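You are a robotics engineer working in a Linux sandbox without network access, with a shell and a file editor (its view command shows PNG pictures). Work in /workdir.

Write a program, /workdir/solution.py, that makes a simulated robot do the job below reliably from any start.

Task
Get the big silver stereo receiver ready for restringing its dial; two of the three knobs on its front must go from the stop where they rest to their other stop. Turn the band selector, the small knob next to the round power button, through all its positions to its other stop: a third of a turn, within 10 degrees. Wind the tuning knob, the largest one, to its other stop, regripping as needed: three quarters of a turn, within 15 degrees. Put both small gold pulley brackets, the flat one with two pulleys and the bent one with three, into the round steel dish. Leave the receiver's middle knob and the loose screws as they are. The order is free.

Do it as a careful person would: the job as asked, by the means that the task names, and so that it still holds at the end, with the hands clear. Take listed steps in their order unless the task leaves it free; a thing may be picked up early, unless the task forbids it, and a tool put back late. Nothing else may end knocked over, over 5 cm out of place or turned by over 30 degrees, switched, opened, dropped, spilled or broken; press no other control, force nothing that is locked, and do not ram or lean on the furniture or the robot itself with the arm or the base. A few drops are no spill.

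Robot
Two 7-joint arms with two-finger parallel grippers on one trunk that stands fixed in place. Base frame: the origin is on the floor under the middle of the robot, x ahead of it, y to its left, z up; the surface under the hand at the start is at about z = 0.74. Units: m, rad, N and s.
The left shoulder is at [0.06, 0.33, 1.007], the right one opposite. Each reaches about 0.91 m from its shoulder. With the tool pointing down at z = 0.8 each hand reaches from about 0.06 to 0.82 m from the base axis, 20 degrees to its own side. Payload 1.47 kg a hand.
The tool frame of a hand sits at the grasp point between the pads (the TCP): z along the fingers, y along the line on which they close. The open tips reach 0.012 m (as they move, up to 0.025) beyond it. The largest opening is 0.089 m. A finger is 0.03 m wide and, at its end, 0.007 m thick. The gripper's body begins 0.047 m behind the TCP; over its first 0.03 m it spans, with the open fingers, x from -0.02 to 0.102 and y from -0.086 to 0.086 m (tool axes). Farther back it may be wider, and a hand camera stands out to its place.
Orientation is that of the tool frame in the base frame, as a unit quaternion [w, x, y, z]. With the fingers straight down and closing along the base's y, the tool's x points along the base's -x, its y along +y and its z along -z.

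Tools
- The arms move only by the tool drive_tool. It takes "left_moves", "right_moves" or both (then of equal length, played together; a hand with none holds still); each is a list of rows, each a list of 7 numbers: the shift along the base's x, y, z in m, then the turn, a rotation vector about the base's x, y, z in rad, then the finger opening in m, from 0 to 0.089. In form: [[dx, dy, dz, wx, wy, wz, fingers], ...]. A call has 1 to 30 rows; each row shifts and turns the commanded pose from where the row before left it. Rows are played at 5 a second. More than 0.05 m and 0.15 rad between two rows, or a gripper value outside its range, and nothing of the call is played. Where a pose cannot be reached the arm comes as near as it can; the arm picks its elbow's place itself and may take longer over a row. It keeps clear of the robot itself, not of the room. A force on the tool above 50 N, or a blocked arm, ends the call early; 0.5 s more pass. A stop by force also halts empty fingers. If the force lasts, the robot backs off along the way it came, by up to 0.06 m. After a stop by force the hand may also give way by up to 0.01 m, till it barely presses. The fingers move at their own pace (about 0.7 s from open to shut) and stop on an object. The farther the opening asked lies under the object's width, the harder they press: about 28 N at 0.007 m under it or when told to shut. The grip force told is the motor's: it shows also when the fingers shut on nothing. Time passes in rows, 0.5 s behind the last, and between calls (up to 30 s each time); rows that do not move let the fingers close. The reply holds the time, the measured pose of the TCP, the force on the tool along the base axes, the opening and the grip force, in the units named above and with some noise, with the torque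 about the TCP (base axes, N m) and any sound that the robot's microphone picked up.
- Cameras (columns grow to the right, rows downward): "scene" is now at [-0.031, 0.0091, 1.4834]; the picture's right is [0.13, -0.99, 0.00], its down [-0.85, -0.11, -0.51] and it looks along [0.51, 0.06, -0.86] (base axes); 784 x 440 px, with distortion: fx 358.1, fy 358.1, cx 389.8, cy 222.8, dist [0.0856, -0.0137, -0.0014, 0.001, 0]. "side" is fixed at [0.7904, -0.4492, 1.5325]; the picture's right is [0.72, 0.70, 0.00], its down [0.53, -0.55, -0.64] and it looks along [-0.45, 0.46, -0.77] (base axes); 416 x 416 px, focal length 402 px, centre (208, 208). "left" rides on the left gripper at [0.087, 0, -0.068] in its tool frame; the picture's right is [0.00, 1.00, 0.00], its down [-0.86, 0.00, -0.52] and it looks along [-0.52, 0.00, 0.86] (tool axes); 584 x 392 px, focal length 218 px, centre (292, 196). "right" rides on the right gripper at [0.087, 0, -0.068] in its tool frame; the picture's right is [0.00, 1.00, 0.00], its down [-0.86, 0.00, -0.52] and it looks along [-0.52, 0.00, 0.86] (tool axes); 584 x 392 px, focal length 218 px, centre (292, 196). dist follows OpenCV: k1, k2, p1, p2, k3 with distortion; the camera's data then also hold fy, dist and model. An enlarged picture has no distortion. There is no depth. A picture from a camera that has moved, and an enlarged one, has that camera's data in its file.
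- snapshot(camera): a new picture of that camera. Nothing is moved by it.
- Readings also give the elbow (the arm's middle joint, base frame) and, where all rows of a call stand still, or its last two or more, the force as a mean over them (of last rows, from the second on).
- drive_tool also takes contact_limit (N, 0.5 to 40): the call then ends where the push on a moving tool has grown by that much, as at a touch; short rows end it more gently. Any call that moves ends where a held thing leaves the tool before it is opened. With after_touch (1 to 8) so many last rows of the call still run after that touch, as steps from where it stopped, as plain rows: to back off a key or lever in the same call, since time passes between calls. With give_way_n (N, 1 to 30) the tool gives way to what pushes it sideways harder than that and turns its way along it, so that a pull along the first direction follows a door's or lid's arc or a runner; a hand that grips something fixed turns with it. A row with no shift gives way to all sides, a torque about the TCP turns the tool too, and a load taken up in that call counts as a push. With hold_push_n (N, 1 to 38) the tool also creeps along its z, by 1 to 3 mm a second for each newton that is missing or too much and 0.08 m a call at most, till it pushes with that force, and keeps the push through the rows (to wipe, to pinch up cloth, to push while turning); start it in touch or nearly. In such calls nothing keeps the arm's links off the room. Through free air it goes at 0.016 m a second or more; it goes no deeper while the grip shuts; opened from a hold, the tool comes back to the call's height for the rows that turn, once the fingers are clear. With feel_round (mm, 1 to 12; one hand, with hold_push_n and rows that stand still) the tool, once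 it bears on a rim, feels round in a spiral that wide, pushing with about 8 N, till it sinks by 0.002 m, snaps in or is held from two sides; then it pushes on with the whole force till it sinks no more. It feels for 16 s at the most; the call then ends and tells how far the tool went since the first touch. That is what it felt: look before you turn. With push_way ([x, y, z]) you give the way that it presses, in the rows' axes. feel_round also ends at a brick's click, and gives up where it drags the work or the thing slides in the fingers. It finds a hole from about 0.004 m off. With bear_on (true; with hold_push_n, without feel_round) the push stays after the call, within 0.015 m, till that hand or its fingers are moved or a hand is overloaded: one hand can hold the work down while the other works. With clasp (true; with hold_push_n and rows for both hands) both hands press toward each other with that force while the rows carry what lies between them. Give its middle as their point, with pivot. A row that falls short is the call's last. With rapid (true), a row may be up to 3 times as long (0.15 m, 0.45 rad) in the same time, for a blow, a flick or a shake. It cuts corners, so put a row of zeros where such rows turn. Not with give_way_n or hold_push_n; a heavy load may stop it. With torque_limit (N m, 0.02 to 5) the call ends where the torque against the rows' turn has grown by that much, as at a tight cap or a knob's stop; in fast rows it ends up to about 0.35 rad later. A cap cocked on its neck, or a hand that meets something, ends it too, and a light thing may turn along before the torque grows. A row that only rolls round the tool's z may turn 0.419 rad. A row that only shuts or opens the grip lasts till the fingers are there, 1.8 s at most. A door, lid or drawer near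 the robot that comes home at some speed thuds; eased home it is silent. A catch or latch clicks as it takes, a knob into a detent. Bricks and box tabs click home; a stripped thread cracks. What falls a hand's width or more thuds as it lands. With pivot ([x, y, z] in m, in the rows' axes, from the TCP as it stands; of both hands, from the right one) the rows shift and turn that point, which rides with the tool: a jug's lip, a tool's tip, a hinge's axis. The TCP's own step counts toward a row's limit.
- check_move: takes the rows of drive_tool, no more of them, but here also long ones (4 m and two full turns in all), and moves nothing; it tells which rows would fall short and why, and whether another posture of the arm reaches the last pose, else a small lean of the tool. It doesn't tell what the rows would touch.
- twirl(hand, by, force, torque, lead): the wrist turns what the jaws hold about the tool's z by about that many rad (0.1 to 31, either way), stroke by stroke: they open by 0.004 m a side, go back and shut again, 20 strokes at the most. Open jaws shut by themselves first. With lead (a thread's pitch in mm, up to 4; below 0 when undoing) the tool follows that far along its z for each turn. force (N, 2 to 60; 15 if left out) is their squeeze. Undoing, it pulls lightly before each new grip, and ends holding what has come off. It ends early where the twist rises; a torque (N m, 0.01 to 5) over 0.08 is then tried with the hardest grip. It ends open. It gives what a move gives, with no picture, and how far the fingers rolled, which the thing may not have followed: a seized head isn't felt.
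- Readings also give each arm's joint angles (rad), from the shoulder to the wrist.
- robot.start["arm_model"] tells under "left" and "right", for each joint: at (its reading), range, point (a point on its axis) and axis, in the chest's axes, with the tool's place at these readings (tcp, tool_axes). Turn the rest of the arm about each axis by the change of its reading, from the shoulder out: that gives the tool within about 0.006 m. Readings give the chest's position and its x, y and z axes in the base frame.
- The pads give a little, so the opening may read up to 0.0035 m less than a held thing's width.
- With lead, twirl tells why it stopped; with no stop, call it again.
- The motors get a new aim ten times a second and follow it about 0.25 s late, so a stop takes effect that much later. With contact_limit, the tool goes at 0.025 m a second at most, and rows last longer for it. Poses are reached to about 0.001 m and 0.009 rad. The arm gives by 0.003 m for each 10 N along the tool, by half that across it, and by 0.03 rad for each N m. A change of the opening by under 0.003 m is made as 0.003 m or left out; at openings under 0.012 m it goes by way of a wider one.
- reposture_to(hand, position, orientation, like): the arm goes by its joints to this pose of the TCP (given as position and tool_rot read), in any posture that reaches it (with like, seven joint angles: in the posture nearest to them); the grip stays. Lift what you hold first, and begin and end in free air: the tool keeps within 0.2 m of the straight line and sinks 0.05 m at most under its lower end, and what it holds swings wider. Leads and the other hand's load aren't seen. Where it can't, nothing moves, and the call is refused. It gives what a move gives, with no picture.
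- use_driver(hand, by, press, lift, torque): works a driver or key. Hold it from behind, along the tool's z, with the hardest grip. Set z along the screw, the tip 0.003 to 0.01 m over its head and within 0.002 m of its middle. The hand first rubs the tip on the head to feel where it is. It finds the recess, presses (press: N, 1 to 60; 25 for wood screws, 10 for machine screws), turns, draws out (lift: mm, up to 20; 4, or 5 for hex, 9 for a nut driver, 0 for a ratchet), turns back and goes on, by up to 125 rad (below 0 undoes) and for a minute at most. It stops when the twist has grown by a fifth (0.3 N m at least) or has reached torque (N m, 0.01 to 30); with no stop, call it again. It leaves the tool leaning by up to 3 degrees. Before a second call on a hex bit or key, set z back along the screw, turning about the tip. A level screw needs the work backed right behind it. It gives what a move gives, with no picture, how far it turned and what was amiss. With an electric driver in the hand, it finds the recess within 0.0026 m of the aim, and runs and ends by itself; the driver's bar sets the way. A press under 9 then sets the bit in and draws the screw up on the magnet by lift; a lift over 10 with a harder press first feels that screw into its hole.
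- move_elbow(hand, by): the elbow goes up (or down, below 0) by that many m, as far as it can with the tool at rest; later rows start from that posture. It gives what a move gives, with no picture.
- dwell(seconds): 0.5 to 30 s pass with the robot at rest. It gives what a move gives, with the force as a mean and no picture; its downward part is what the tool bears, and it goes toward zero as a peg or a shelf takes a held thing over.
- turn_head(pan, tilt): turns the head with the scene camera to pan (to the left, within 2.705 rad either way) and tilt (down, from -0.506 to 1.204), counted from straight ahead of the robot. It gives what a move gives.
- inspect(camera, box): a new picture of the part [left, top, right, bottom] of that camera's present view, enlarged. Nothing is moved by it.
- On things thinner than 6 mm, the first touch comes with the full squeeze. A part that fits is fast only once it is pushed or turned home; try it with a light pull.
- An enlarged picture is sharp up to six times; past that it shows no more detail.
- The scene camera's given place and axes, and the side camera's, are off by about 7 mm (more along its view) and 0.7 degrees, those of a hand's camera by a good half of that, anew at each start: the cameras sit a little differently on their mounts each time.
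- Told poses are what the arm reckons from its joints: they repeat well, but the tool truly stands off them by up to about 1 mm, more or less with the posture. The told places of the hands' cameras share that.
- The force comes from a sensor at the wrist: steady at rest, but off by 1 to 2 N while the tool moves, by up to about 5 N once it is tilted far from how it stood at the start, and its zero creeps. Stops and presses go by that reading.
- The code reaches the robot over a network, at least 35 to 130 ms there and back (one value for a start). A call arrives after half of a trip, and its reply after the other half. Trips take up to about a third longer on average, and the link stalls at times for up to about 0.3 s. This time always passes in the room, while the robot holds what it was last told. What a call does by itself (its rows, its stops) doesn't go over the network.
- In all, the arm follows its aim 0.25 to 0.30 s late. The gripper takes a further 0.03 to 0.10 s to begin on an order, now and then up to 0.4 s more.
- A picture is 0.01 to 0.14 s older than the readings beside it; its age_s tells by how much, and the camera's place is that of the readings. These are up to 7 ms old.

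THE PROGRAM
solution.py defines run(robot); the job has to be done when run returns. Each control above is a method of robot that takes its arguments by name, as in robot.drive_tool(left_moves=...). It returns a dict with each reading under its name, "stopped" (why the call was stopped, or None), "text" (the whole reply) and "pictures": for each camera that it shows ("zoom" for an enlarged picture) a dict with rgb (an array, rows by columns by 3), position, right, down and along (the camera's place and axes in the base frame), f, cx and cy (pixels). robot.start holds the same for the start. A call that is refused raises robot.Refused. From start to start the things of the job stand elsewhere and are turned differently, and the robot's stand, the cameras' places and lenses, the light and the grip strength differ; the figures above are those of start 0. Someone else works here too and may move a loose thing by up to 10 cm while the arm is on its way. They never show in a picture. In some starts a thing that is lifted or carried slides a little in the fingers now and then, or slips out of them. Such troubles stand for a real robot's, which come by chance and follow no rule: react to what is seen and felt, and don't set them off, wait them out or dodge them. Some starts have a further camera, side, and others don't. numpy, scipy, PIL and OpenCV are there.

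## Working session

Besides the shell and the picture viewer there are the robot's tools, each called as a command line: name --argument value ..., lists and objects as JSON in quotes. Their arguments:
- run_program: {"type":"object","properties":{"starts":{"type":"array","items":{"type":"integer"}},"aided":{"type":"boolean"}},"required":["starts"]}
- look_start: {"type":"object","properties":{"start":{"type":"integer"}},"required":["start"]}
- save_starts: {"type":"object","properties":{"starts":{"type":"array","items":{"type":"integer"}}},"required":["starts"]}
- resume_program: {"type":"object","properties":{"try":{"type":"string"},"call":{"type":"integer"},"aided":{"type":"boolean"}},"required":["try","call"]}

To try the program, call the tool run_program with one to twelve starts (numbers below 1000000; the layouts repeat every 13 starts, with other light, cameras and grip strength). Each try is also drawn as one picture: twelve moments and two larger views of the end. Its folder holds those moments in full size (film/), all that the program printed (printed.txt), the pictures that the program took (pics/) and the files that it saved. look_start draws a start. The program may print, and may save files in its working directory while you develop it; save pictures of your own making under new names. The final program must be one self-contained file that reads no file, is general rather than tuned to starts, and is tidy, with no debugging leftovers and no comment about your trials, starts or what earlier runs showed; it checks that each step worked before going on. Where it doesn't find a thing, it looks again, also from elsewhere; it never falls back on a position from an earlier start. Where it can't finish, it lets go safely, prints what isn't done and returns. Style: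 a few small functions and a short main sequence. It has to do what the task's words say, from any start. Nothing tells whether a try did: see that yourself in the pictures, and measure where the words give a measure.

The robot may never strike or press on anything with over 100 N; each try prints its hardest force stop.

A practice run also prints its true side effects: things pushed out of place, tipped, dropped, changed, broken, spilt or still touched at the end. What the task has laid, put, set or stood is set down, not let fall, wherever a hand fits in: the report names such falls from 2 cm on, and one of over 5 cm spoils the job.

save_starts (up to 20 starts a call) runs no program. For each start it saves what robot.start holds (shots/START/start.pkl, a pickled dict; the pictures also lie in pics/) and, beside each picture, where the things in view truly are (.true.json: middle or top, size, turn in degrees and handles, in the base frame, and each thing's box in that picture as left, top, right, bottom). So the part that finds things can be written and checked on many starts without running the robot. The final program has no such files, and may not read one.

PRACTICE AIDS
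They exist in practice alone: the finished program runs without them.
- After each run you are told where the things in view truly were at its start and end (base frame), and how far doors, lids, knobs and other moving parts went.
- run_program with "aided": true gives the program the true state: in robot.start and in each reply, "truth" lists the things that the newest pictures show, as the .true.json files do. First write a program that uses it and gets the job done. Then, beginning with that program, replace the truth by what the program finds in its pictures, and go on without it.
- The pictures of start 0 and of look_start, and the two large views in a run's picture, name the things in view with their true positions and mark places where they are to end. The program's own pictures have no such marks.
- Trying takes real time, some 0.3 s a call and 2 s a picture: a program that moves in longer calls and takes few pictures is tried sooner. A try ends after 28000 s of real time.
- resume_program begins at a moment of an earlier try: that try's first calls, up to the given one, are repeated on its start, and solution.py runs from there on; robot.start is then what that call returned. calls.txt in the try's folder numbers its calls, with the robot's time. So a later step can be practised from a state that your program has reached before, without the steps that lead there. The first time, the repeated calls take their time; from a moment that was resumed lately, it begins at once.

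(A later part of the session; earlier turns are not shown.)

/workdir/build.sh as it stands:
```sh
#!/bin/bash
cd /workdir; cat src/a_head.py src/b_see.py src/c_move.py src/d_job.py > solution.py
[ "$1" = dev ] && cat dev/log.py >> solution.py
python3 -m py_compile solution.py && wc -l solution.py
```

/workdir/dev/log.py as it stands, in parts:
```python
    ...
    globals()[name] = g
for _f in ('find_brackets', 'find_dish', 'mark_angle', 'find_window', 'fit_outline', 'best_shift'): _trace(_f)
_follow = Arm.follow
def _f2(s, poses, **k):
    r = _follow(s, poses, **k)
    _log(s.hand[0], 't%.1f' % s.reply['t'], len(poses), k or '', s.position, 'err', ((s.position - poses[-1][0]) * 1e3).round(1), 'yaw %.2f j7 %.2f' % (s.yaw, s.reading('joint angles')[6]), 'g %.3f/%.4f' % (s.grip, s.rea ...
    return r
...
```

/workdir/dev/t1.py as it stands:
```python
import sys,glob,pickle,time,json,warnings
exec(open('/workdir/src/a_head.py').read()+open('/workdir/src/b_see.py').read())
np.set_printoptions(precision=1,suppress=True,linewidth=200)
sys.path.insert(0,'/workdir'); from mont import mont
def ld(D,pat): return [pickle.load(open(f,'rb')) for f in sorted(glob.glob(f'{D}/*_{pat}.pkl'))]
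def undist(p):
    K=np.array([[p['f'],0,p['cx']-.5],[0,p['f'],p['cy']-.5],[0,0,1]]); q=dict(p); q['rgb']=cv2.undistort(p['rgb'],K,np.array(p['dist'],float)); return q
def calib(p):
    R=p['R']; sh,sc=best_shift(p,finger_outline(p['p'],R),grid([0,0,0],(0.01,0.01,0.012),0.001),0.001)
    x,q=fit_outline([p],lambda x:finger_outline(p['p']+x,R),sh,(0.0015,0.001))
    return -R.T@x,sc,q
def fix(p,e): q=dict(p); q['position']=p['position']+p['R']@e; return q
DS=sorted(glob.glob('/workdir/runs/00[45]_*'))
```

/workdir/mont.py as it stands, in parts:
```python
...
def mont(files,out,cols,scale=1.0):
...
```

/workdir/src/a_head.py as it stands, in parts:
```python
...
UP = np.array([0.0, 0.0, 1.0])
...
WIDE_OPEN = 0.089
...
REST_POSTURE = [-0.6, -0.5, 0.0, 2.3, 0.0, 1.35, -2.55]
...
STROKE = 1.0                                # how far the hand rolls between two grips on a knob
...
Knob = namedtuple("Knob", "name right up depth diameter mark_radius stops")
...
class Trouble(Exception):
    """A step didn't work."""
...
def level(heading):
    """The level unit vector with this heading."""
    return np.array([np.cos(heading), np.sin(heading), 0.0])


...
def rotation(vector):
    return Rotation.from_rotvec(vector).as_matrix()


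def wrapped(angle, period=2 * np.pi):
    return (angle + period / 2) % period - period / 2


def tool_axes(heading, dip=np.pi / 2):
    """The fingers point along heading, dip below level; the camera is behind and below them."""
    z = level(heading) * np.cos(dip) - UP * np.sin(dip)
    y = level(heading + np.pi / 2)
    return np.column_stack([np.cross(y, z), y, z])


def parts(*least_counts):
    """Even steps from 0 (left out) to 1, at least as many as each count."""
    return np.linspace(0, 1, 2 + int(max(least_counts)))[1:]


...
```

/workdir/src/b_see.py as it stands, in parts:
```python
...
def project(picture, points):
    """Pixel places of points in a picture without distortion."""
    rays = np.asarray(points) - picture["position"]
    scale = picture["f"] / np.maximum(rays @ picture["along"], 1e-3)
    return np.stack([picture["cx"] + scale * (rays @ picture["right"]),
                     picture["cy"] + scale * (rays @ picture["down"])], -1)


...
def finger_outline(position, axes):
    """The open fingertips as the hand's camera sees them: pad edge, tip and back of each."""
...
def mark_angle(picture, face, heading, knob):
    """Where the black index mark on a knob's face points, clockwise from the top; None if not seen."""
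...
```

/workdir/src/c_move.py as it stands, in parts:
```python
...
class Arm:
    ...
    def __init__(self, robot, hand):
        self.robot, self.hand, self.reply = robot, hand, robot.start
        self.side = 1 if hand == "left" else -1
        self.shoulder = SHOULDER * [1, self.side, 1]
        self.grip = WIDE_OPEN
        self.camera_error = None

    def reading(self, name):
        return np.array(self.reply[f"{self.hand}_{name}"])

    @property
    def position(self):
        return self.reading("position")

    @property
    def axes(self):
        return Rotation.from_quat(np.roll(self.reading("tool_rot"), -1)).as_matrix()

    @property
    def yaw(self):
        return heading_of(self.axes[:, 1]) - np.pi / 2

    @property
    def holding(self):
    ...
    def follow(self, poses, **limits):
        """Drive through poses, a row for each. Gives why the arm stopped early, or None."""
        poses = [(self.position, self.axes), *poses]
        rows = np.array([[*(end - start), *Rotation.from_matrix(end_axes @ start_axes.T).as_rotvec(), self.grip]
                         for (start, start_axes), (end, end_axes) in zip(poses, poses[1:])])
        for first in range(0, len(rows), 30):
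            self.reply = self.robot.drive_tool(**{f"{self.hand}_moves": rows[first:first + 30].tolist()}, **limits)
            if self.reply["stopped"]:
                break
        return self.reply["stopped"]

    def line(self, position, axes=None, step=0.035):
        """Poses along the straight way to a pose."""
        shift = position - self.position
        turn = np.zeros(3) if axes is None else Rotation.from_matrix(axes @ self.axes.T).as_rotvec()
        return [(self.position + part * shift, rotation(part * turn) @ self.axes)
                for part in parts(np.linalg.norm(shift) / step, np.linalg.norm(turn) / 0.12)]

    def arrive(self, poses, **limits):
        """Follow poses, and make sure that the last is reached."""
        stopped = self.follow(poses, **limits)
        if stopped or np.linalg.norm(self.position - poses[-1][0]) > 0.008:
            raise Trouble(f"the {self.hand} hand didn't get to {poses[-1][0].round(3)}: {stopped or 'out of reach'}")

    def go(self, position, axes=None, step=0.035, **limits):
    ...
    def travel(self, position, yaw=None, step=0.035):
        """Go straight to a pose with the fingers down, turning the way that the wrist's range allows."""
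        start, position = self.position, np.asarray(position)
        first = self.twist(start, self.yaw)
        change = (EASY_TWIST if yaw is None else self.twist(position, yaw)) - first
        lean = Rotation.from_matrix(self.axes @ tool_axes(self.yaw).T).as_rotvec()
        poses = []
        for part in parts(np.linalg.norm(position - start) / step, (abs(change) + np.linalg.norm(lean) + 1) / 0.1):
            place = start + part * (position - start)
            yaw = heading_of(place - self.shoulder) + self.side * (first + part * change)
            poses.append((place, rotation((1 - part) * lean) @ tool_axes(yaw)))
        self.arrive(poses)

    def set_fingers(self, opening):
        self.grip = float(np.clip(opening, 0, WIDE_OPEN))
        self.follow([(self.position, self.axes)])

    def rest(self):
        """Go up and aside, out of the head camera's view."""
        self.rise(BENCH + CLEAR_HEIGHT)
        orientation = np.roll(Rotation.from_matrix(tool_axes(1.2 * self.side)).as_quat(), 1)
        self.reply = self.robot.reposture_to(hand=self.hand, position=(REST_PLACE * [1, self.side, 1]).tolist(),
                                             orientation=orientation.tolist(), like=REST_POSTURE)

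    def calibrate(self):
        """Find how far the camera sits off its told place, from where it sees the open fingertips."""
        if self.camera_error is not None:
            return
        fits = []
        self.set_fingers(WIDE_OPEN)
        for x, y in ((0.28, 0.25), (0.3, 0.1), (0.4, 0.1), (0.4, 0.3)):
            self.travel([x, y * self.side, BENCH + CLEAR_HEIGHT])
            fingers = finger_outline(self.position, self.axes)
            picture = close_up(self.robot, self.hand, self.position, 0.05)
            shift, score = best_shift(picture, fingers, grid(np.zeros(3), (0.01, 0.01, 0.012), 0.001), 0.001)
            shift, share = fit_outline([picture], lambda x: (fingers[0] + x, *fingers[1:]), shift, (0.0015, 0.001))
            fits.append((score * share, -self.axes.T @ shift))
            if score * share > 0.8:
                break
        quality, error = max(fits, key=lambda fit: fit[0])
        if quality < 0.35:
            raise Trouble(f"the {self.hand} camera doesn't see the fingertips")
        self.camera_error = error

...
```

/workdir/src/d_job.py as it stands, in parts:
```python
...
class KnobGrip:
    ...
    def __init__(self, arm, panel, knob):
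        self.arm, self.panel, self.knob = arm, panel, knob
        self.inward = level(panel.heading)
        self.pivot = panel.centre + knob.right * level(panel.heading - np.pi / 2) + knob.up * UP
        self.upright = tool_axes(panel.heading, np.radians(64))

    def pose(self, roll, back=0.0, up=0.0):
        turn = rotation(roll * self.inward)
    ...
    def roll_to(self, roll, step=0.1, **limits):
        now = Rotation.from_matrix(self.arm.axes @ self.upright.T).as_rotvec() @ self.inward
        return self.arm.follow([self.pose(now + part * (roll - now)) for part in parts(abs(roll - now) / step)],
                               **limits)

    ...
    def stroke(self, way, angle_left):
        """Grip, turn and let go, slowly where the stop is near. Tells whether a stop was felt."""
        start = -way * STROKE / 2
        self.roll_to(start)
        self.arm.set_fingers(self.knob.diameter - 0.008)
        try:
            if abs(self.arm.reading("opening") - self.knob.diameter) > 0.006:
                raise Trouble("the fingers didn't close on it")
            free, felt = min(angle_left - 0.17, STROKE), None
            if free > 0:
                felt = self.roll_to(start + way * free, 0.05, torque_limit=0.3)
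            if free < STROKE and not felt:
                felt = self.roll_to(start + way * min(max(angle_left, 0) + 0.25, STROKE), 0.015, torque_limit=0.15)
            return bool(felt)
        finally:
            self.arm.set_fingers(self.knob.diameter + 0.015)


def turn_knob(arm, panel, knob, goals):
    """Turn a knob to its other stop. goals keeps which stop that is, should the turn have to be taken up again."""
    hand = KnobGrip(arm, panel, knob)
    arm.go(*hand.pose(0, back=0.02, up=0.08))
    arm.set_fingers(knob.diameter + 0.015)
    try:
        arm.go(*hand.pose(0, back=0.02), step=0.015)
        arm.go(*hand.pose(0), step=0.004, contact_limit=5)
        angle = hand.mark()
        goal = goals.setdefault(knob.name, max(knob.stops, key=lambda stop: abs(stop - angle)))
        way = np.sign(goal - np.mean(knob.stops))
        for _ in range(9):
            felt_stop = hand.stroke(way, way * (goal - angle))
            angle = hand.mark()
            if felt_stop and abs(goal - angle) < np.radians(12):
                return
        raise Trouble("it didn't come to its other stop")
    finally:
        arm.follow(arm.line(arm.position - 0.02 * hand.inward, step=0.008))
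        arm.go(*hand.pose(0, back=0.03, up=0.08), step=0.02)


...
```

```bash
cd /workdir; cut -c1-190 runs/007_start0/log.txt | sed 's/ yaw [-0-9.]*//; s/{.torque_limit.: \([0-9.]*\)}/TL\1/' | head -90
```

```text
  [0] best_shift [array([ 0.302 , -0.174 ,  0.8523]), 0.2447]
  [0] best_shift [array([ 0.302 , -0.174 ,  0.8523]), 0.2708]
  [0] best_shift [array([ 0.302 , -0.174 ,  0.8523]), 0.3146]
  [0] best_shift [array([ 0.35  , -0.138 ,  0.8523]), 0.2945]
  [0] best_shift [array([0.662 , 0.102 , 0.8523]), 0.3142]
  [0] best_shift [array([0.662 , 0.102 , 0.8523]), 0.3249]
  [0] best_shift [array([ 0.452 , -0.336 ,  0.8523]), 0.3227]
  [0] best_shift [array([0.662 , 0.102 , 0.8523]), 0.2781]
  [0] best_shift [array([0.662 , 0.102 , 0.8523]), 0.241]
  [0] best_shift [array([ 0.566 , -0.462 ,  0.8523]), 0.2385]
  [0] best_shift [array([ 0.572 , -0.468 ,  0.8523]), 0.2431]
  [0] best_shift [array([ 0.572 , -0.468 ,  0.8523]), 0.2671]
  [0] best_shift [array([ 0.572 , -0.468 ,  0.8523]), 0.2766]
  [0] best_shift [array([ 0.782 , -0.066 ,  0.8523]), 0.2949]
  [0] best_shift [array([ 0.788 , -0.072 ,  0.8523]), 0.3271]
  [0] best_shift [array([ 0.788 , -0.072 ,  0.8523]), 0.3498]
  [0] best_shift [array([ 0.494 , -0.348 ,  0.8523]), 0.3682]
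  [0] best_shift [array([ 0.494 , -0.348 ,  0.8523]), 0.4852]
  [0] best_shift [array([ 0.488 , -0.348 ,  0.8523]), 0.5469]
  [0] best_shift [array([ 0.494 , -0.348 ,  0.8523]), 0.6096]
  [0] best_shift [array([ 0.494 , -0.348 ,  0.8523]), 0.6433]
  [0] best_shift [array([ 0.494 , -0.348 ,  0.8523]), 0.5887]
  [0] best_shift [array([0.68  , 0.21  , 0.8523]), 0.6004]
  [0] best_shift [array([0.68  , 0.204 , 0.8523]), 0.7171]
  [0] best_shift [array([0.68  , 0.204 , 0.8523]), 0.8567]
  [0] best_shift [array([0.68  , 0.204 , 0.8523]), 0.9553]
  [0] best_shift [array([0.68  , 0.204 , 0.8523]), 0.9936]
  [0] best_shift [array([0.68  , 0.204 , 0.8523]), 1.0]
  [0] best_shift [array([0.68  , 0.204 , 0.8523]), 1.0]
  [0] best_shift [array([0.68  , 0.204 , 0.8523]), 0.9793]
  [0] best_shift [array([0.68  , 0.204 , 0.8523]), 0.9124]
  [0] best_shift [array([0.68  , 0.204 , 0.8523]), 0.7657]
  [0] best_shift [array([0.68  , 0.204 , 0.8523]), 0.6183]
  [0] best_shift [array([0.68  , 0.198 , 0.8523]), 0.5097]
  [0] best_shift [array([0.668 , 0.222 , 0.8523]), 0.3921]
  [0] best_shift [array([0.656 , 0.246 , 0.8523]), 0.3534]
  [0] best_shift [array([0.656 , 0.24  , 0.8523]), 0.3338]
  [0] best_shift [array([0.65  , 0.246 , 0.8523]), 0.3076]
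  [0] best_shift [array([ 0.62  , -0.444 ,  0.8523]), 0.2971]
  [0] best_shift [array([ 0.62  , -0.45  ,  0.8523]), 0.2924]
  [0] best_shift [array([ 0.626 , -0.456 ,  0.8523]), 0.3146]
  [1] find_window (array([0.68  , 0.204 , 0.8523]), 0.3665)
l t8.0 1  [0.2798 0.4802 1.02  ] err [0. 0. 0.] j7 -2.41 g 0.089/0.0888 F [-0.1  0.   0. ] 
l t10.8 11  [0.2796 0.2497 0.9394] err [-0.4 -0.3 -0.6] j7 -2.65 g 0.089/0.0888 F [0.2 0.2 0.1] 
  [1] best_shift [array([ 0.   ,  0.004, -0.001]), 0.9895]
  [1] fit_outline [array([ 0.0002,  0.0041, -0.0014]), 1.0]
l t13.8 10  [0.5834 0.1667 0.9846] err [1.1 0.2 0.1] j7 -1.98 g 0.089/0.0888 F [ 0.  -0.3 -0.1] 
  [1] best_shift [array([0.662 , 0.195 , 0.8583]), 1.0]
  [1] fit_outline [array([0.6684, 0.1967, 0.8528, 0.3994]), 1.0]
l t15.6 4  [0.6413 0.1695 0.9395] err [-0.1  0.6 -0. ] j7 -1.46 g 0.089/0.0888 F [ 0.1 -0.2  0.2] 
  [1] fit_outline [array([0.6677, 0.1967, 0.8527, 0.3925]), 1.0]
l t17.8 6  [0.6295 0.1923 0.9402] err [ 0.5 -0.8  0.7] j7 -2.30 g 0.089/0.0888 F [-0.3 -0.2  0. ] 
  [1] fit_outline [array([0.6678, 0.1964, 0.8529, 0.3948]), 0.963]
l t19.3 3  [0.5971 0.2314 0.8824] err [-1.1  0.6 -1.2] j7 -1.90 g 0.089/0.0888 F [-0.1 -0.2  0.2] 
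l t20.5 1  [0.5977 0.2314 0.8826] err [0.6 0.  0.2] j7 -1.90 g 0.045/0.0452 F [-0.2  0.   0.1] 
l t22.4 6  [0.5988 0.2307 0.8034] err [ 0.6 -0.1 -0.2] j7 -1.63 g 0.045/0.0452 F [ 0.  -0.1  0.2] 
l t24.0 5 {'contact_limit': 5} [0.6164 0.2388 0.8036] err [-0.2  0.3  0. ] j7 -1.67 g 0.045/0.0452 F [-0.1  0.   0.1] 
  [2] mark_angle -135.1
l t26.3 6  [0.614  0.2437 0.8021] err [-0.2 -0.5  0.1] j7 -1.30 g 0.045/0.0452 F [-0.1  0.  -0.3] 
l t28.1 1  [0.6141 0.2432 0.8024] err [ 0.1 -0.5  0.3] j7 -1.31 g 0.022/0.0292 F [ 0.1 -2.8  0.4] 
l t32.9 21 TL0.3 [0.6178 0.2299 0.8026] err [-1.2 -2.8  0.6] j7 0.39 g 0.022/0.0288 F [-4.7 -7.8  1.8] 
l t34.8 1  [0.6179 0.2301 0.8026] err [0.1 0.2 0. ] j7 0.40 g 0.045/0.0448 F [-0.2 -0.1  0. ] 
  [3] mark_angle -69.7
l t38.1 11  [0.6146 0.2479 0.8014] err [ 0.4  3.7 -0.6] j7 -1.34 g 0.045/0.0448 F [ 0.4 -0.1  0. ] 
l t39.1 1  [0.6159 0.2444 0.8034] err [ 1.3 -3.5  2. ] j7 -1.35 g 0.022/0.0300 F [ 1.7 -3.3  2.6] 
l t42.9 16 TL0.3 [0.6184 0.2325 0.8054] err [ 0.4 -2.6  2.4] j7 0.27 g 0.022/0.0292 F [ 1.1 -8.6  8.1] 
l t47.2 16 TL0.15 [0.6194 0.2298 0.8041] err [ 0.4 -2.9  2.1] j7 0.41 g 0.022/0.0292 F [  0.8 -11.3  10.5] 
l t48.6 1  [0.6194 0.2299 0.804 ] err [ 0.   0.1 -0.1] j7 0.41 g 0.045/0.0452 F [0.  0.1 0.2] 
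  [4] mark_angle -2.7
l t51.8 11  [0.6111 0.248  0.7952] err [-3.1  3.8 -6.8] j7 -1.40 g 0.045/0.0456 F [-0.2 -4.   1. ] 
l t53.6 1  [0.6136 0.2421 0.8003] err [ 2.5 -5.9  5.1] j7 -1.42 g 0.022/0.0284 F [  2.5 -10.6   6.6] 
l t54.6 17 TL0.15 [0.6136 0.2417 0.8002] err [-1.8  0.3 -3. ] j7 -1.44 g 0.022/0.0284 F [2.  0.4 0.3] stopped in row 3 (left hand): the torque grew by the amount ask
l t55.7 1  [0.6132 0.2425 0.8   ] err [-0.4  0.8 -0.2] j7 -1.44 g 0.045/0.0452 F [-0.2  0.   0.1] 
  [5] mark_angle -43.0
l t56.7 1  [0.6139 0.2445 0.8022] err [-0.3  0.3  0.2] j7 -1.45 g 0.045/0.0452 F [ 0.  -0.2  0.3] 
l t58.5 1  [0.6142 0.2435 0.8026] err [ 0.3 -1.   0.4] j7 -1.45 g 0.022/0.0292 F [ 0.3 -2.3  2.7] 
l t60.6 7 TL0.3 [0.6153 0.2398 0.8038] err [-0.4 -0.8  0.5] j7 -1.57 g 0.022/0.0292 F [-0.2 -2.6  2.7] 
l t65.5 29 TL0.15 [0.6167 0.2361 0.8041] err [-1.1  0.5  0.9] j7 -1.69 g 0.022/0.0292 F [ 1.3 -1.8  0.4] stopped in row 22 (left hand): the torque grew by the amount
l t66.5 1  [0.6166 0.2361 0.8039] err [-0.1  0.  -0.2] j7 -1.69 g 0.045/0.0448 F [-0.1  0.   0.1] 
  [6] mark_angle -9.1
l t68.0 3  [0.5983 0.2286 0.8038] err [ 0.2  0.2 -0.1] j7 -1.65 g 0.045/0.0448 F [0.  0.1 0. ] 
l t69.6 5  [0.589  0.227  0.8838] err [0.1 0.1 0.2] j7 -1.89 g 0.045/0.0448 F [-0.1  0.2  0. ] 
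l t71.6 6  [0.6652 0.0685 0.8974] err [-0.3 -0.7 -0.2] j7 -1.75 g 0.045/0.0448 F [-0.1  0.   0.2] 
l t72.7 1  [0.6649 0.0697 0.8974] err [-0.3  1.2  0. ] j7 -1.75 g 0.062/0.0620 F [0.  0.  0.1] 
l t74.5 6  [0.6659 0.0683 0.8182] err [ 0.4 -0.9  0.6] j7 -1.62 g 0.062/0.0620 F [-0.1  0.1  0.4] 
l t76.3 6 {'contact_limit': 5} [0.6839 0.0773 0.8172] err [-0.   0.4 -0.4] j7 -1.67 g 0.062/0.0620 F [0.  0.  0.2] 
  [7] mark_angle -136.0
l t78.2 5  [0.6809 0.0823 0.8164] err [-0.7 -0.4  0.4] j7 -1.26 g 0.062/0.0620 F [ 0.  -0.1  0. ] 
l t80.0 1  [0.681  0.0818 0.8171] err [ 0.1 -0.5  0.7] j7 -1.26 g 0.039/0.0468 F [ 1.4 -2.3  1.5] 
l t84.6 20 TL0.3 [0.685  0.0692 0.8167] err [-1.3 -2.   0.7] j7 -1.96 g 0.039/0.0464 F [-3.  -2.3  4.3] 
```

```bash
cd /workdir; cat > dev/marks.py <<'E'
exec(open('/workdir/dev/t1.py').read())
ims=[]
for D in sys.argv[1:]:
  for f in sorted(glob.glob(D+'/*mark_angle.pkl')):
    p,face,hd,kn=pickle.load(open(f,'rb')); kn=Knob(*kn); im=np.ascontiguousarray(p['rgb'][...,::-1])
    m=mark_angle(p,face,hd,kn); r=level(hd-np.pi/2)
    for a in np.radians(np.arange(0,360,15)):
        cv2.circle(im,tuple(project(p,face+kn.mark_radius*(np.sin(a)*r+np.cos(a)*UP)).astype(int)),2,(0,255,0),-1)
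    if m is not None: cv2.circle(im,tuple(project(p,face+kn.mark_radius*(np.sin(m)*r+np.cos(m)*UP)).astype(int)),14,(0,0,255),2)
    ims.append(im)
mont(ims,'/workdir/v/a.png',5,0.5)
E
python3 dev/marks.py runs/007_start0
```

```text
(no output)
```

View /workdir/v/a.png

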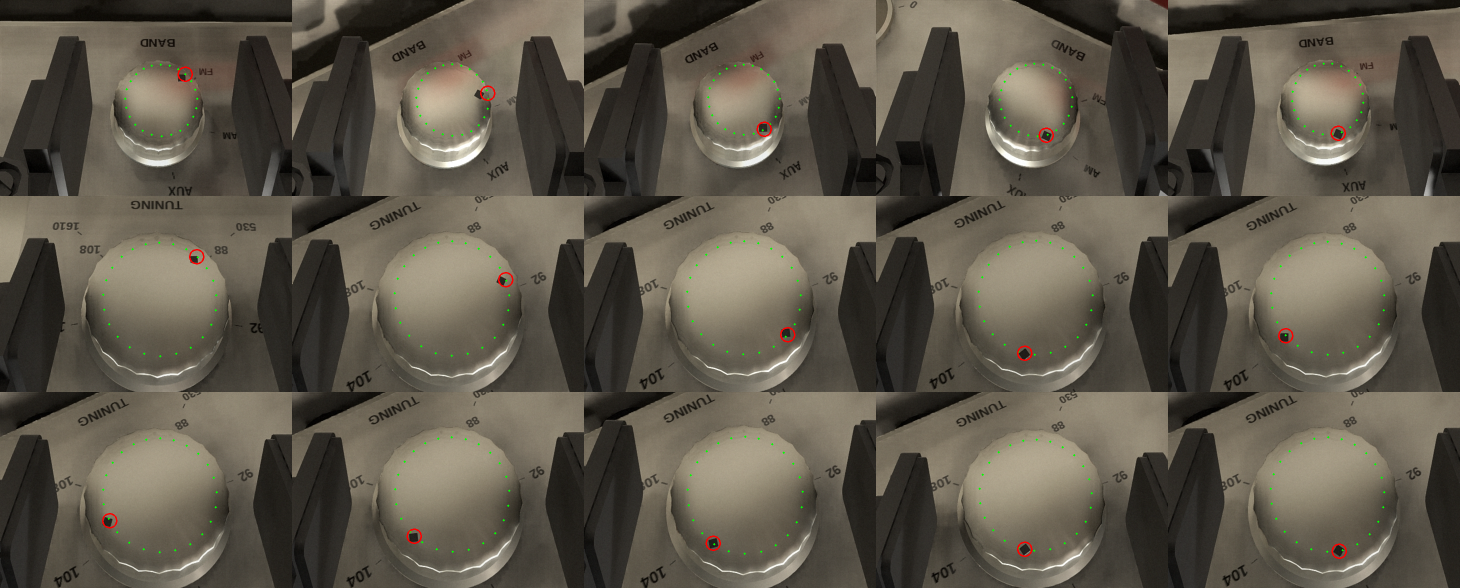

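```bash
cd /workdir; cut -c1-170 runs/007_start0/log.txt | sed 's/ yaw [-0-9.]*//; s/{.torque_limit.: \([0-9.]*\)}/TL\1/' | sed -n 91,122p; sed -n 30,36p runs/007_start0/calls.txt | cut -c1-300; python3 - <<'E'
import pickle
s=pickle.load(open('/workdir/shots/0/start.pkl','rb'))
for j in s['arm_model']['left']['joints'] if 'joints' in s['arm_model']['left'] else s['arm_model']['left'].items(): print(j)
E
cat dev/kin.py
```

```text
l t86.1 1  [0.6849 0.0693 0.8166] err [-0.1  0.1 -0.1] j7 -1.96 g 0.062/0.0620 F [ 0.  -0.1  0.2] 
  [8] mark_angle -76.5
l t89.2 11  [0.6816 0.0844 0.8148] err [ 0.   1.7 -1.2] j7 -1.26 g 0.062/0.0620 F [-0.1  0.   0. ] 
l t90.4 1  [0.6829 0.0826 0.8175] err [ 1.3 -1.8  2.7] j7 -1.26 g 0.039/0.0476 F [ 1.4 -2.6  1.8] 
l t95.5 21 TL0.3 [0.6866 0.0698 0.8169] err [ 0.3 -1.4  0.9] j7 -1.96 g 0.039/0.0476 F [ 1.7 -4.6  4.2] 
l t96.9 1  [0.6867 0.0698 0.8169] err [0.1 0.  0. ] j7 -1.96 g 0.062/0.0620 F [-0.1 -0.1  0.4] 
  [9] mark_angle -17.5
l t100.0 10  [0.6797 0.0861 0.8119] err [-1.9  3.4 -4.1] j7 -1.29 g 0.062/0.0620 F [-0.3 -0.4  0.3] 
l t101.5 1  [0.6812 0.0817 0.8166] err [ 1.5 -4.4  4.7] j7 -1.29 g 0.039/0.0472 F [ 1.8 -4.5  4. ] 
l t106.4 21 TL0.3 [0.6851 0.0697 0.8162] err [-1.2 -1.5  0.2] j7 -1.95 g 0.039/0.0472 F [-0.9 -5.3  5.8] 
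l t107.8 1  [0.6851 0.0698 0.8162] err [0.  0.1 0. ] j7 -1.95 g 0.062/0.0616 F [-0.2  0.   0.1] 
  [10] mark_angle 39.7
l t110.7 10  [0.6808 0.0878 0.8123] err [-0.8  5.1 -3.7] j7 -1.29 g 0.062/0.0624 F [ 0.8 -2.3  2.1] 
l t112.5 1  [0.6818 0.0824 0.817 ] err [ 1.  -5.4  4.7] j7 -1.29 g 0.039/0.0472 F [ 3.2 -7.3  5.2] 
l t117.3 21 TL0.3 [0.6859 0.0696 0.8167] err [-0.4 -1.6  0.7] j7 -1.96 g 0.039/0.0472 F [ 1.4 -9.1  7.7] 
l t119.2 1  [0.6859 0.0697 0.8167] err [0.  0.1 0. ] j7 -1.96 g 0.062/0.0620 F [-0.2 -0.2  0.2] 
  [11] mark_angle 74.6
l t122.3 11  [0.6803 0.0878 0.8121] err [-1.3  5.1 -3.9] j7 -1.36 g 0.062/0.0624 F [ 1.2 -2.5  2. ] 
l t123.5 1  [0.6817 0.082  0.8166] err [ 1.4 -5.8  4.5] j7 -1.34 g 0.039/0.0472 F [ 3.2 -8.1  5.4] 
l t127.8 18 TL0.3 [0.6847 0.0708 0.8167] err [-1.1 -1.6  0.1] j7 -1.87 g 0.039/0.0468 F [ 2.3 -8.9  7.5] 
l t130.0 8 TL0.15 [0.6853 0.0694 0.8162] err [-1.  -1.8  0.2] j7 -1.97 g 0.039/0.0468 F [-0.8 -9.9  8.5] 
l t131.5 1  [0.6853 0.0692 0.8162] err [ 0.  -0.2  0. ] j7 -1.97 g 0.062/0.0616 F [-0.3  0.   0.1] 
  [12] mark_angle 88.0
l t134.4 10  [0.6828 0.0891 0.8131] err [ 1.2  6.4 -2.9] j7 -1.38 g 0.062/0.0628 F [ 1.9 -5.5  3.8] 
l t135.7 1  [0.6838 0.0843 0.8189] err [ 1.  -4.8  5.8] j7 -1.38 g 0.039/0.0480 F [ 2.8 -9.6  8.4] 
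l t138.9 13 TL0.3 [0.6864 0.0745 0.8198] err [ 1.7 -0.7  2.4] j7 -1.75 g 0.039/0.0480 F [  6.4 -10.1  10. ] 
l t146.0 25 TL0.15 [0.686  0.07   0.8154] err [-0.3 -1.2 -0.6] j7 -1.97 g 0.039/0.0472 F [  3.4 -11.5  13.2] 
l t147.4 1  [0.6861 0.0702 0.8153] err [ 0.1  0.2 -0.1] j7 -1.97 g 0.062/0.0616 F [-0.3 -0.1  0.3] 
  [13] mark_angle 69.3
l t150.5 11  [0.6786 0.0864 0.8084] err [-3.   3.7 -7.6] j7 -1.42 g 0.062/0.0632 F [ 2.3 -6.   3.3] 
l t152.3 1  [0.6798 0.0802 0.8141] err [ 1.2 -6.2  5.7] j7 -1.41 g 0.039/0.0460 F [  4.3 -12.5   7.8] 
l t156.9 20 TL0.3 [0.6823 0.0705 0.8133] err [-3.9 -0.9 -2.8] j7 -1.95 g 0.039/0.0456 F [ -5.1 -11.    9.7] 
30 34.9 s snapshot
31 35.0 s inspect
32 38.1 s drive_tool
33 39.1 s drive_tool
34 42.9 s drive_tool
35 47.2 s drive_tool
36 48.6 s drive_tool
('at', [0.62937, -0.44506, -0.27733, 2.14902, -0.11764, 1.42314, -2.74505])
('range', [[-3.05433, 3.05433], [-2.02458, 2.05949], [-3.05433, 3.05433], [-0.05236, 3.15905], [-3.05433, 3.05433], [-1.65806, 3.10669], [-3.05433, 3.05433]])
('point', [[0.06, 0.33, 0.0], [0.06, 0.33, 0.0], [-0.042, 0.4043, 0.2644], [0.0033, 0.3891, 0.2862], [0.3299, 0.2627, 0.3121], [0.3299, 0.2627, 0.3121], [0.4001, 0.2333, 0.2152]])
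('axis', [[0.0, 0.0, -1.0], [0.5887, 0.8084, 0.0], [0.3481, -0.2535, -0.9026], [0.3664, 0.923, -0.1179], [-0.9128, 0.3811, 0.1466], [0.385, 0.9229, -0.0018], [0.0001, 0.0019, 1.0]])
('slides', [False, False, False, False, False, False, False])
('tcp', [0.4, 0.233, 0.0654])
('tool_axes', [[-1.0, -0.0012, 0.0001], [-0.0012, 1.0, -0.0019], [-0.0001, -0.0019, -1.0]])
import sys; sys.path.insert(0,'/workdir/dev')
from base import *
st=pickle.load(open('/workdir/shots/0/start.pkl','rb'))
def fk(hand,q):
    m=st['arm_model'][hand]; R=np.eye(3); t=np.zeros(3); pts=[];ax=[]
    for i in range(7):
        p=np.array(m['point'][i]); a=unit(m['axis'][i])
        pts.append(R@p+t); ax.append(R@a)
        Ri=rot(a*(q[i]-m['at'][i])); t=t+R@(p-Ri@p); R=R@Ri
    off=np.array([0,0,1.007])
    return R@np.array(m['tcp'])+t+off, R@np.array(m['tool_axes']).T, np.array(pts)+off, np.array(ax)
def track(hand,q,p,R):
    q=np.array(q,float)
    for k in range(400):
        p0,R0,pts,ax=fk(hand,q)
        e=np.r_[p-p0,Rot.from_matrix(R@R0.T).as_rotvec()*0.2]
        if np.linalg.norm(e)<1e-4: break
        e*=min(1,0.01/np.linalg.norm(e))
        J=np.vstack([np.cross(ax,p0-pts).T,ax.T*0.2])
        q+=J.T@np.linalg.solve(J@J.T+1e-6*np.eye(6),e)
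    return q,np.linalg.svd(J)[1][-1] if k else 0,pts
def under(heading,dip):
    return tool_frame(heading,dip)@np.diag([-1,-1,1.])
if __name__=='__main__':
    hd=0.384; a=np.array([np.cos(hd),np.sin(hd),0])
    for hand in('left','right'):
      for dip in (55,65):
        for c in ([0.638,0.296,0.79],[0.753,0.033,0.804]):
            q=st['arm_model'][hand]['at']; R0=under(hd,np.radians(dip))
            q,_,_=track(hand,q,np.array(c),R0)
            for th in(-0.52,0.52):
                q2,s,pts=track(hand,q,np.array(c),rot(a*th)@R0)
                print(hand,dip,c,th,np.round(q2,2),round(s,3),'wrist z',pts[4][2].round(3))
```

```bash
cd /workdir; python3 - <<'E'
s=open('src/c_move.py').read()
s=s.replace("""        self.grip = WIDE_OPEN
        self.camera_error = None
""","""        self.aim, self.grip = self.pose, WIDE_OPEN      # as last commanded: rows count from there
        self.camera_error = None
""")
s=s.replace("""    @property
    def yaw(self):""","""    @property
    def pose(self):
        return self.position, self.axes

    @property
    def yaw(self):""")
s=s.replace("""        poses = [(self.position, self.axes), *poses]
""","""        poses = [self.aim, *poses]
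""")
s=s.replace("""                break
        return self.reply["stopped"]
""","""                break
        self.aim = self.pose if self.reply["stopped"] else poses[-1]
        return self.reply["stopped"]
""")
s=s.replace("""        shift = position - self.position
        turn = np.zeros(3) if axes is None else Rotation.from_matrix(axes @ self.axes.T).as_rotvec()
        return [(self.position + part * shift, rotation(part * turn) @ self.axes)
                for part in parts(np.linalg.norm(shift) / step, np.linalg.norm(turn) / 0.12)]
""","""        start, start_axes = self.aim
        turn = np.zeros(3) if axes is None else turn_between(start_axes, axes)
        return [(start + part * (position - start), rotation(part * turn) @ start_axes)
                for part in parts(np.linalg.norm(position - start) / step, np.linalg.norm(turn) / 0.12)]
""")
s=s.replace("*Rotation.from_matrix(end_axes @ start_axes.T).as_rotvec(), self.grip]","*turn_between(start_axes, end_axes), self.grip]")
s=s.replace("""        \"\"\"Follow poses, and make sure that the last is reached.\"\"\"
        stopped = self.follow(poses, **limits)
        if stopped or np.linalg.norm(self.position - poses[-1][0]) > 0.008:
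            raise Trouble(f"the {self.hand} hand didn't get to {poses[-1][0].round(3)}: {stopped or 'out of reach'}")
""","""        \"\"\"Follow poses through free air, and make sure that the last is reached.\"\"\"
        goal = poses[-1]
        for _ in range(2):
            stopped = self.follow(poses, **limits)
            miss = np.linalg.norm(self.position - goal[0])
            if not stopped and miss < 0.0025:
                return
            self.aim = self.pose
            if stopped or miss > 0.015:
                break
            poses = self.line(*goal)
        raise Trouble(f"the {self.hand} hand didn't get to {goal[0].round(3)}: {stopped or 'out of reach'}")
""")
s=s.replace("""        start, position = self.position, np.asarray(position)
""","""        start, position = self.aim[0], np.asarray(position)
""")
s=s.replace("lean = Rotation.from_matrix(self.axes @ tool_axes(self.yaw).T).as_rotvec()","lean = turn_between(tool_axes(self.yaw), self.axes)")
s=s.replace("self.follow([(self.position, self.axes)])","self.follow([self.aim])")
s=s.replace("""orientation=orientation.tolist(), like=REST_POSTURE)
""","""orientation=orientation.tolist(), like=REST_POSTURE)
        self.aim = self.pose
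""")
s=s.replace("finger_outline(self.position, self.axes)","finger_outline(*self.pose)")
open('src/c_move.py','w').write(s)
s=open('src/a_head.py').read()
s=s.replace('''def wrapped(''','''def turn_between(axes, other_axes):
    return Rotation.from_matrix(other_axes @ axes.T).as_rotvec()


def wrapped(''')
open('src/a_head.py','w').write(s)
s=open('src/d_job.py').read()
s=s.replace("now = Rotation.from_matrix(self.arm.axes @ self.upright.T).as_rotvec() @ self.inward","now = turn_between(self.upright, self.arm.aim[1]) @ self.inward")
s=s.replace("""        self.upright = tool_axes(panel.heading, np.radians(64))
""","""        self.upright = tool_axes(panel.heading, np.radians(64))
        self.doubt = 0.004 / knob.mark_radius           # how far off a reading of the mark may be
""")
s=s.replace("min(angle_left - 0.17, STROKE)","min(angle_left - self.doubt, STROKE)")
s=s.replace("""                felt = self.roll_to(start + way * min(max(angle_left, 0) + 0.25, STROKE), 0.015, torque_limit=0.15)
""","""                most = min(max(angle_left, 0) + self.doubt + 0.1, STROKE)
                felt = self.roll_to(start + way * most, 0.015, torque_limit=0.15)
""")
s=s.replace("< np.radians(12):","< hand.doubt:")
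open('src/d_job.py','w').write(s)
s=open('dev/log.py').read()
s=s.replace("'find_window', 'fit_outline', 'best_shift'","'find_window', 'fit_outline'")
s=s.replace("'yaw %.2f j7 %.2f' % (s.yaw, s.reading('joint angles')[6])","'yaw %.2f j %.1f %.1f %.1f' % (s.yaw, *s.reading('joint angles')[4:])").replace("k or ''","' '.join(a[:2]+str(b) for a,b in k.items())").replace("(r or '')[:150]","(r or '')[:130]")
open('dev/log.py','w').write(s)
E
./build.sh dev
```

```text
703 solution.py
```

run_program --starts '[0]'

```text
start 0: the program crashed; ended at 475 s after 347 calls; force stops 0; side effects: none; picture: runs/008_start0/film.png
truly, at the start (base frame, m): receiver band knob middle [0.638, 0.246, 0.79], turned to 0.0 degrees (shut 0.0, open 120.0); receiver tuning knob middle [0.703, 0.083, 0.804], turned to 0.0 degrees (shut 0.0, open 270.0); three pulley bracket middle [0.483, -0.294, 0.753], turned 1.0 degrees; steel parts dish middle [0.323, -0.138, 0.761], turned -7.0 degrees; two pulley bracket middle [0.501, 0.091, 0.746], turned -163.0 degrees; cross screwdriver middle [0.505, 0.26, 0.755], turned -82.0 degrees; receiver power button middle [0.602, 0.355, 0.79], slid to -0.0 (shut 0.0, open 0.002); pliers middle [0.572, 0.303, 0.748], turned 105.0 degrees; snapped dial cord middle [0.547, -0.146, 0.751]; receiver volume knob middle [0.668, 0.171, 0.79], turned to 0.0 degrees (shut 0.0, open 270.0); dial pointer carriage middle [0.538, -0.021, 0.747], turned -86.0 degrees; dial cord pulley middle [0.48, -0.303, 0.756], turned to -0.0 degrees (shut 0.0, open 360.0)
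truly, at the end (base frame, m): receiver band knob middle [0.638, 0.246, 0.79], turned to 120.0 degrees (shut 0.0, open 120.0); receiver tuning knob middle [0.703, 0.083, 0.804], turned to 269.8 degrees (shut 0.0, open 270.0); three pulley bracket middle [0.483, -0.294, 0.753], turned 1.0 degrees; steel parts dish middle [0.323, -0.138, 0.761], turned -7.0 degrees; two pulley bracket middle [0.341, -0.117, 0.76], turned 99.0 degrees; parts scale tare button middle [0.314, 0.545, 0.759], slid to -0.0 (shut 0.0, open 0.002); parts scale middle [0.4, 0.6, 0.749], turned -90.0 degrees; sorting tray middle [0.529, -0.435, 0.75], turned -90.0 degrees; dial cord pulley middle [0.48, -0.303, 0.756], turned to -0.0 degrees (shut 0.0, open 360.0); dial cord pulley middle [0.461, -0.293, 0.744], turned to 0.0 degrees (shut 0.0, open 360.0); dial cord pulley middle [0.477, -0.293, 0.747], turned to -0.0 degrees (shut 0.0, open 360.0); cross screwdriver middle [0.505, 0.26, 0.755], turned -82.0 degrees; receiver power button middle [0.602, 0.355, 0.79], slid to -0.0 (shut 0.0, open 0.002); pulled tuning knob middle [0.53, -0.7, 0.749], turned -90.0 degrees; dial cord pulley middle [0.352, -0.126, 0.763], turned to -24.1 degrees (shut 0.0, open 360.0); pliers middle [0.572, 0.303, 0.748], turned 105.0 degrees
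truly, parts that move: receiver band knob turns from 0 (shut) to 120 (open) degrees: 0 at the start, 0 to 120 on the way, 120 at the end; receiver tuning knob turns from 0 (shut) to 270 (open) degrees: 0 at the start, 0 to 269.8 on the way, 269.8 at the end; receiver power button slides from 0 (shut) to 2 (open) mm: -0 at the start, -0 to -0 on the way, -0 at the end; receiver volume knob turns from 0 (shut) to 270 (open) degrees: 0 at the start, 0 to 0 on the way, 0 at the end; dial cord pulley turns from 0 (shut) to 360 (open) degrees: -0 at the start, -0 to -0 on the way, -0 at the end; parts scale tare button slides from 0 (shut) to 2 (open) mm: -0 at the start, -0 to -0 on the way, -0 at the end; dial cord pulley turns from 0 (shut) to 360 (open) degrees: -0 at the start, -0 to -0 on the way, -0 at the end; dial cord pulley turns from 0 (shut) to 360 (open) degrees: 0 at the start, 0 to 0 on the way, 0 at the end
Trying again: a finger came down on something
Trying again: a finger came down on something
Trying again: a finger came down on something
Trying again: a finger came down on something
Trying again: a finger came down on something
Trying again: a finger came down on something
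Traceback (most recent call last):
  File "solution.py", line 674, in run
    gather_brackets(arms, panel)
    ~~~~~~~~~~~~~~~^^^^^^^^^^^^^
  File "solution.py", line 662, in gather_brackets
    raise Trouble("they couldn't be moved")
<run_path>.Trouble: they couldn't be moved
```

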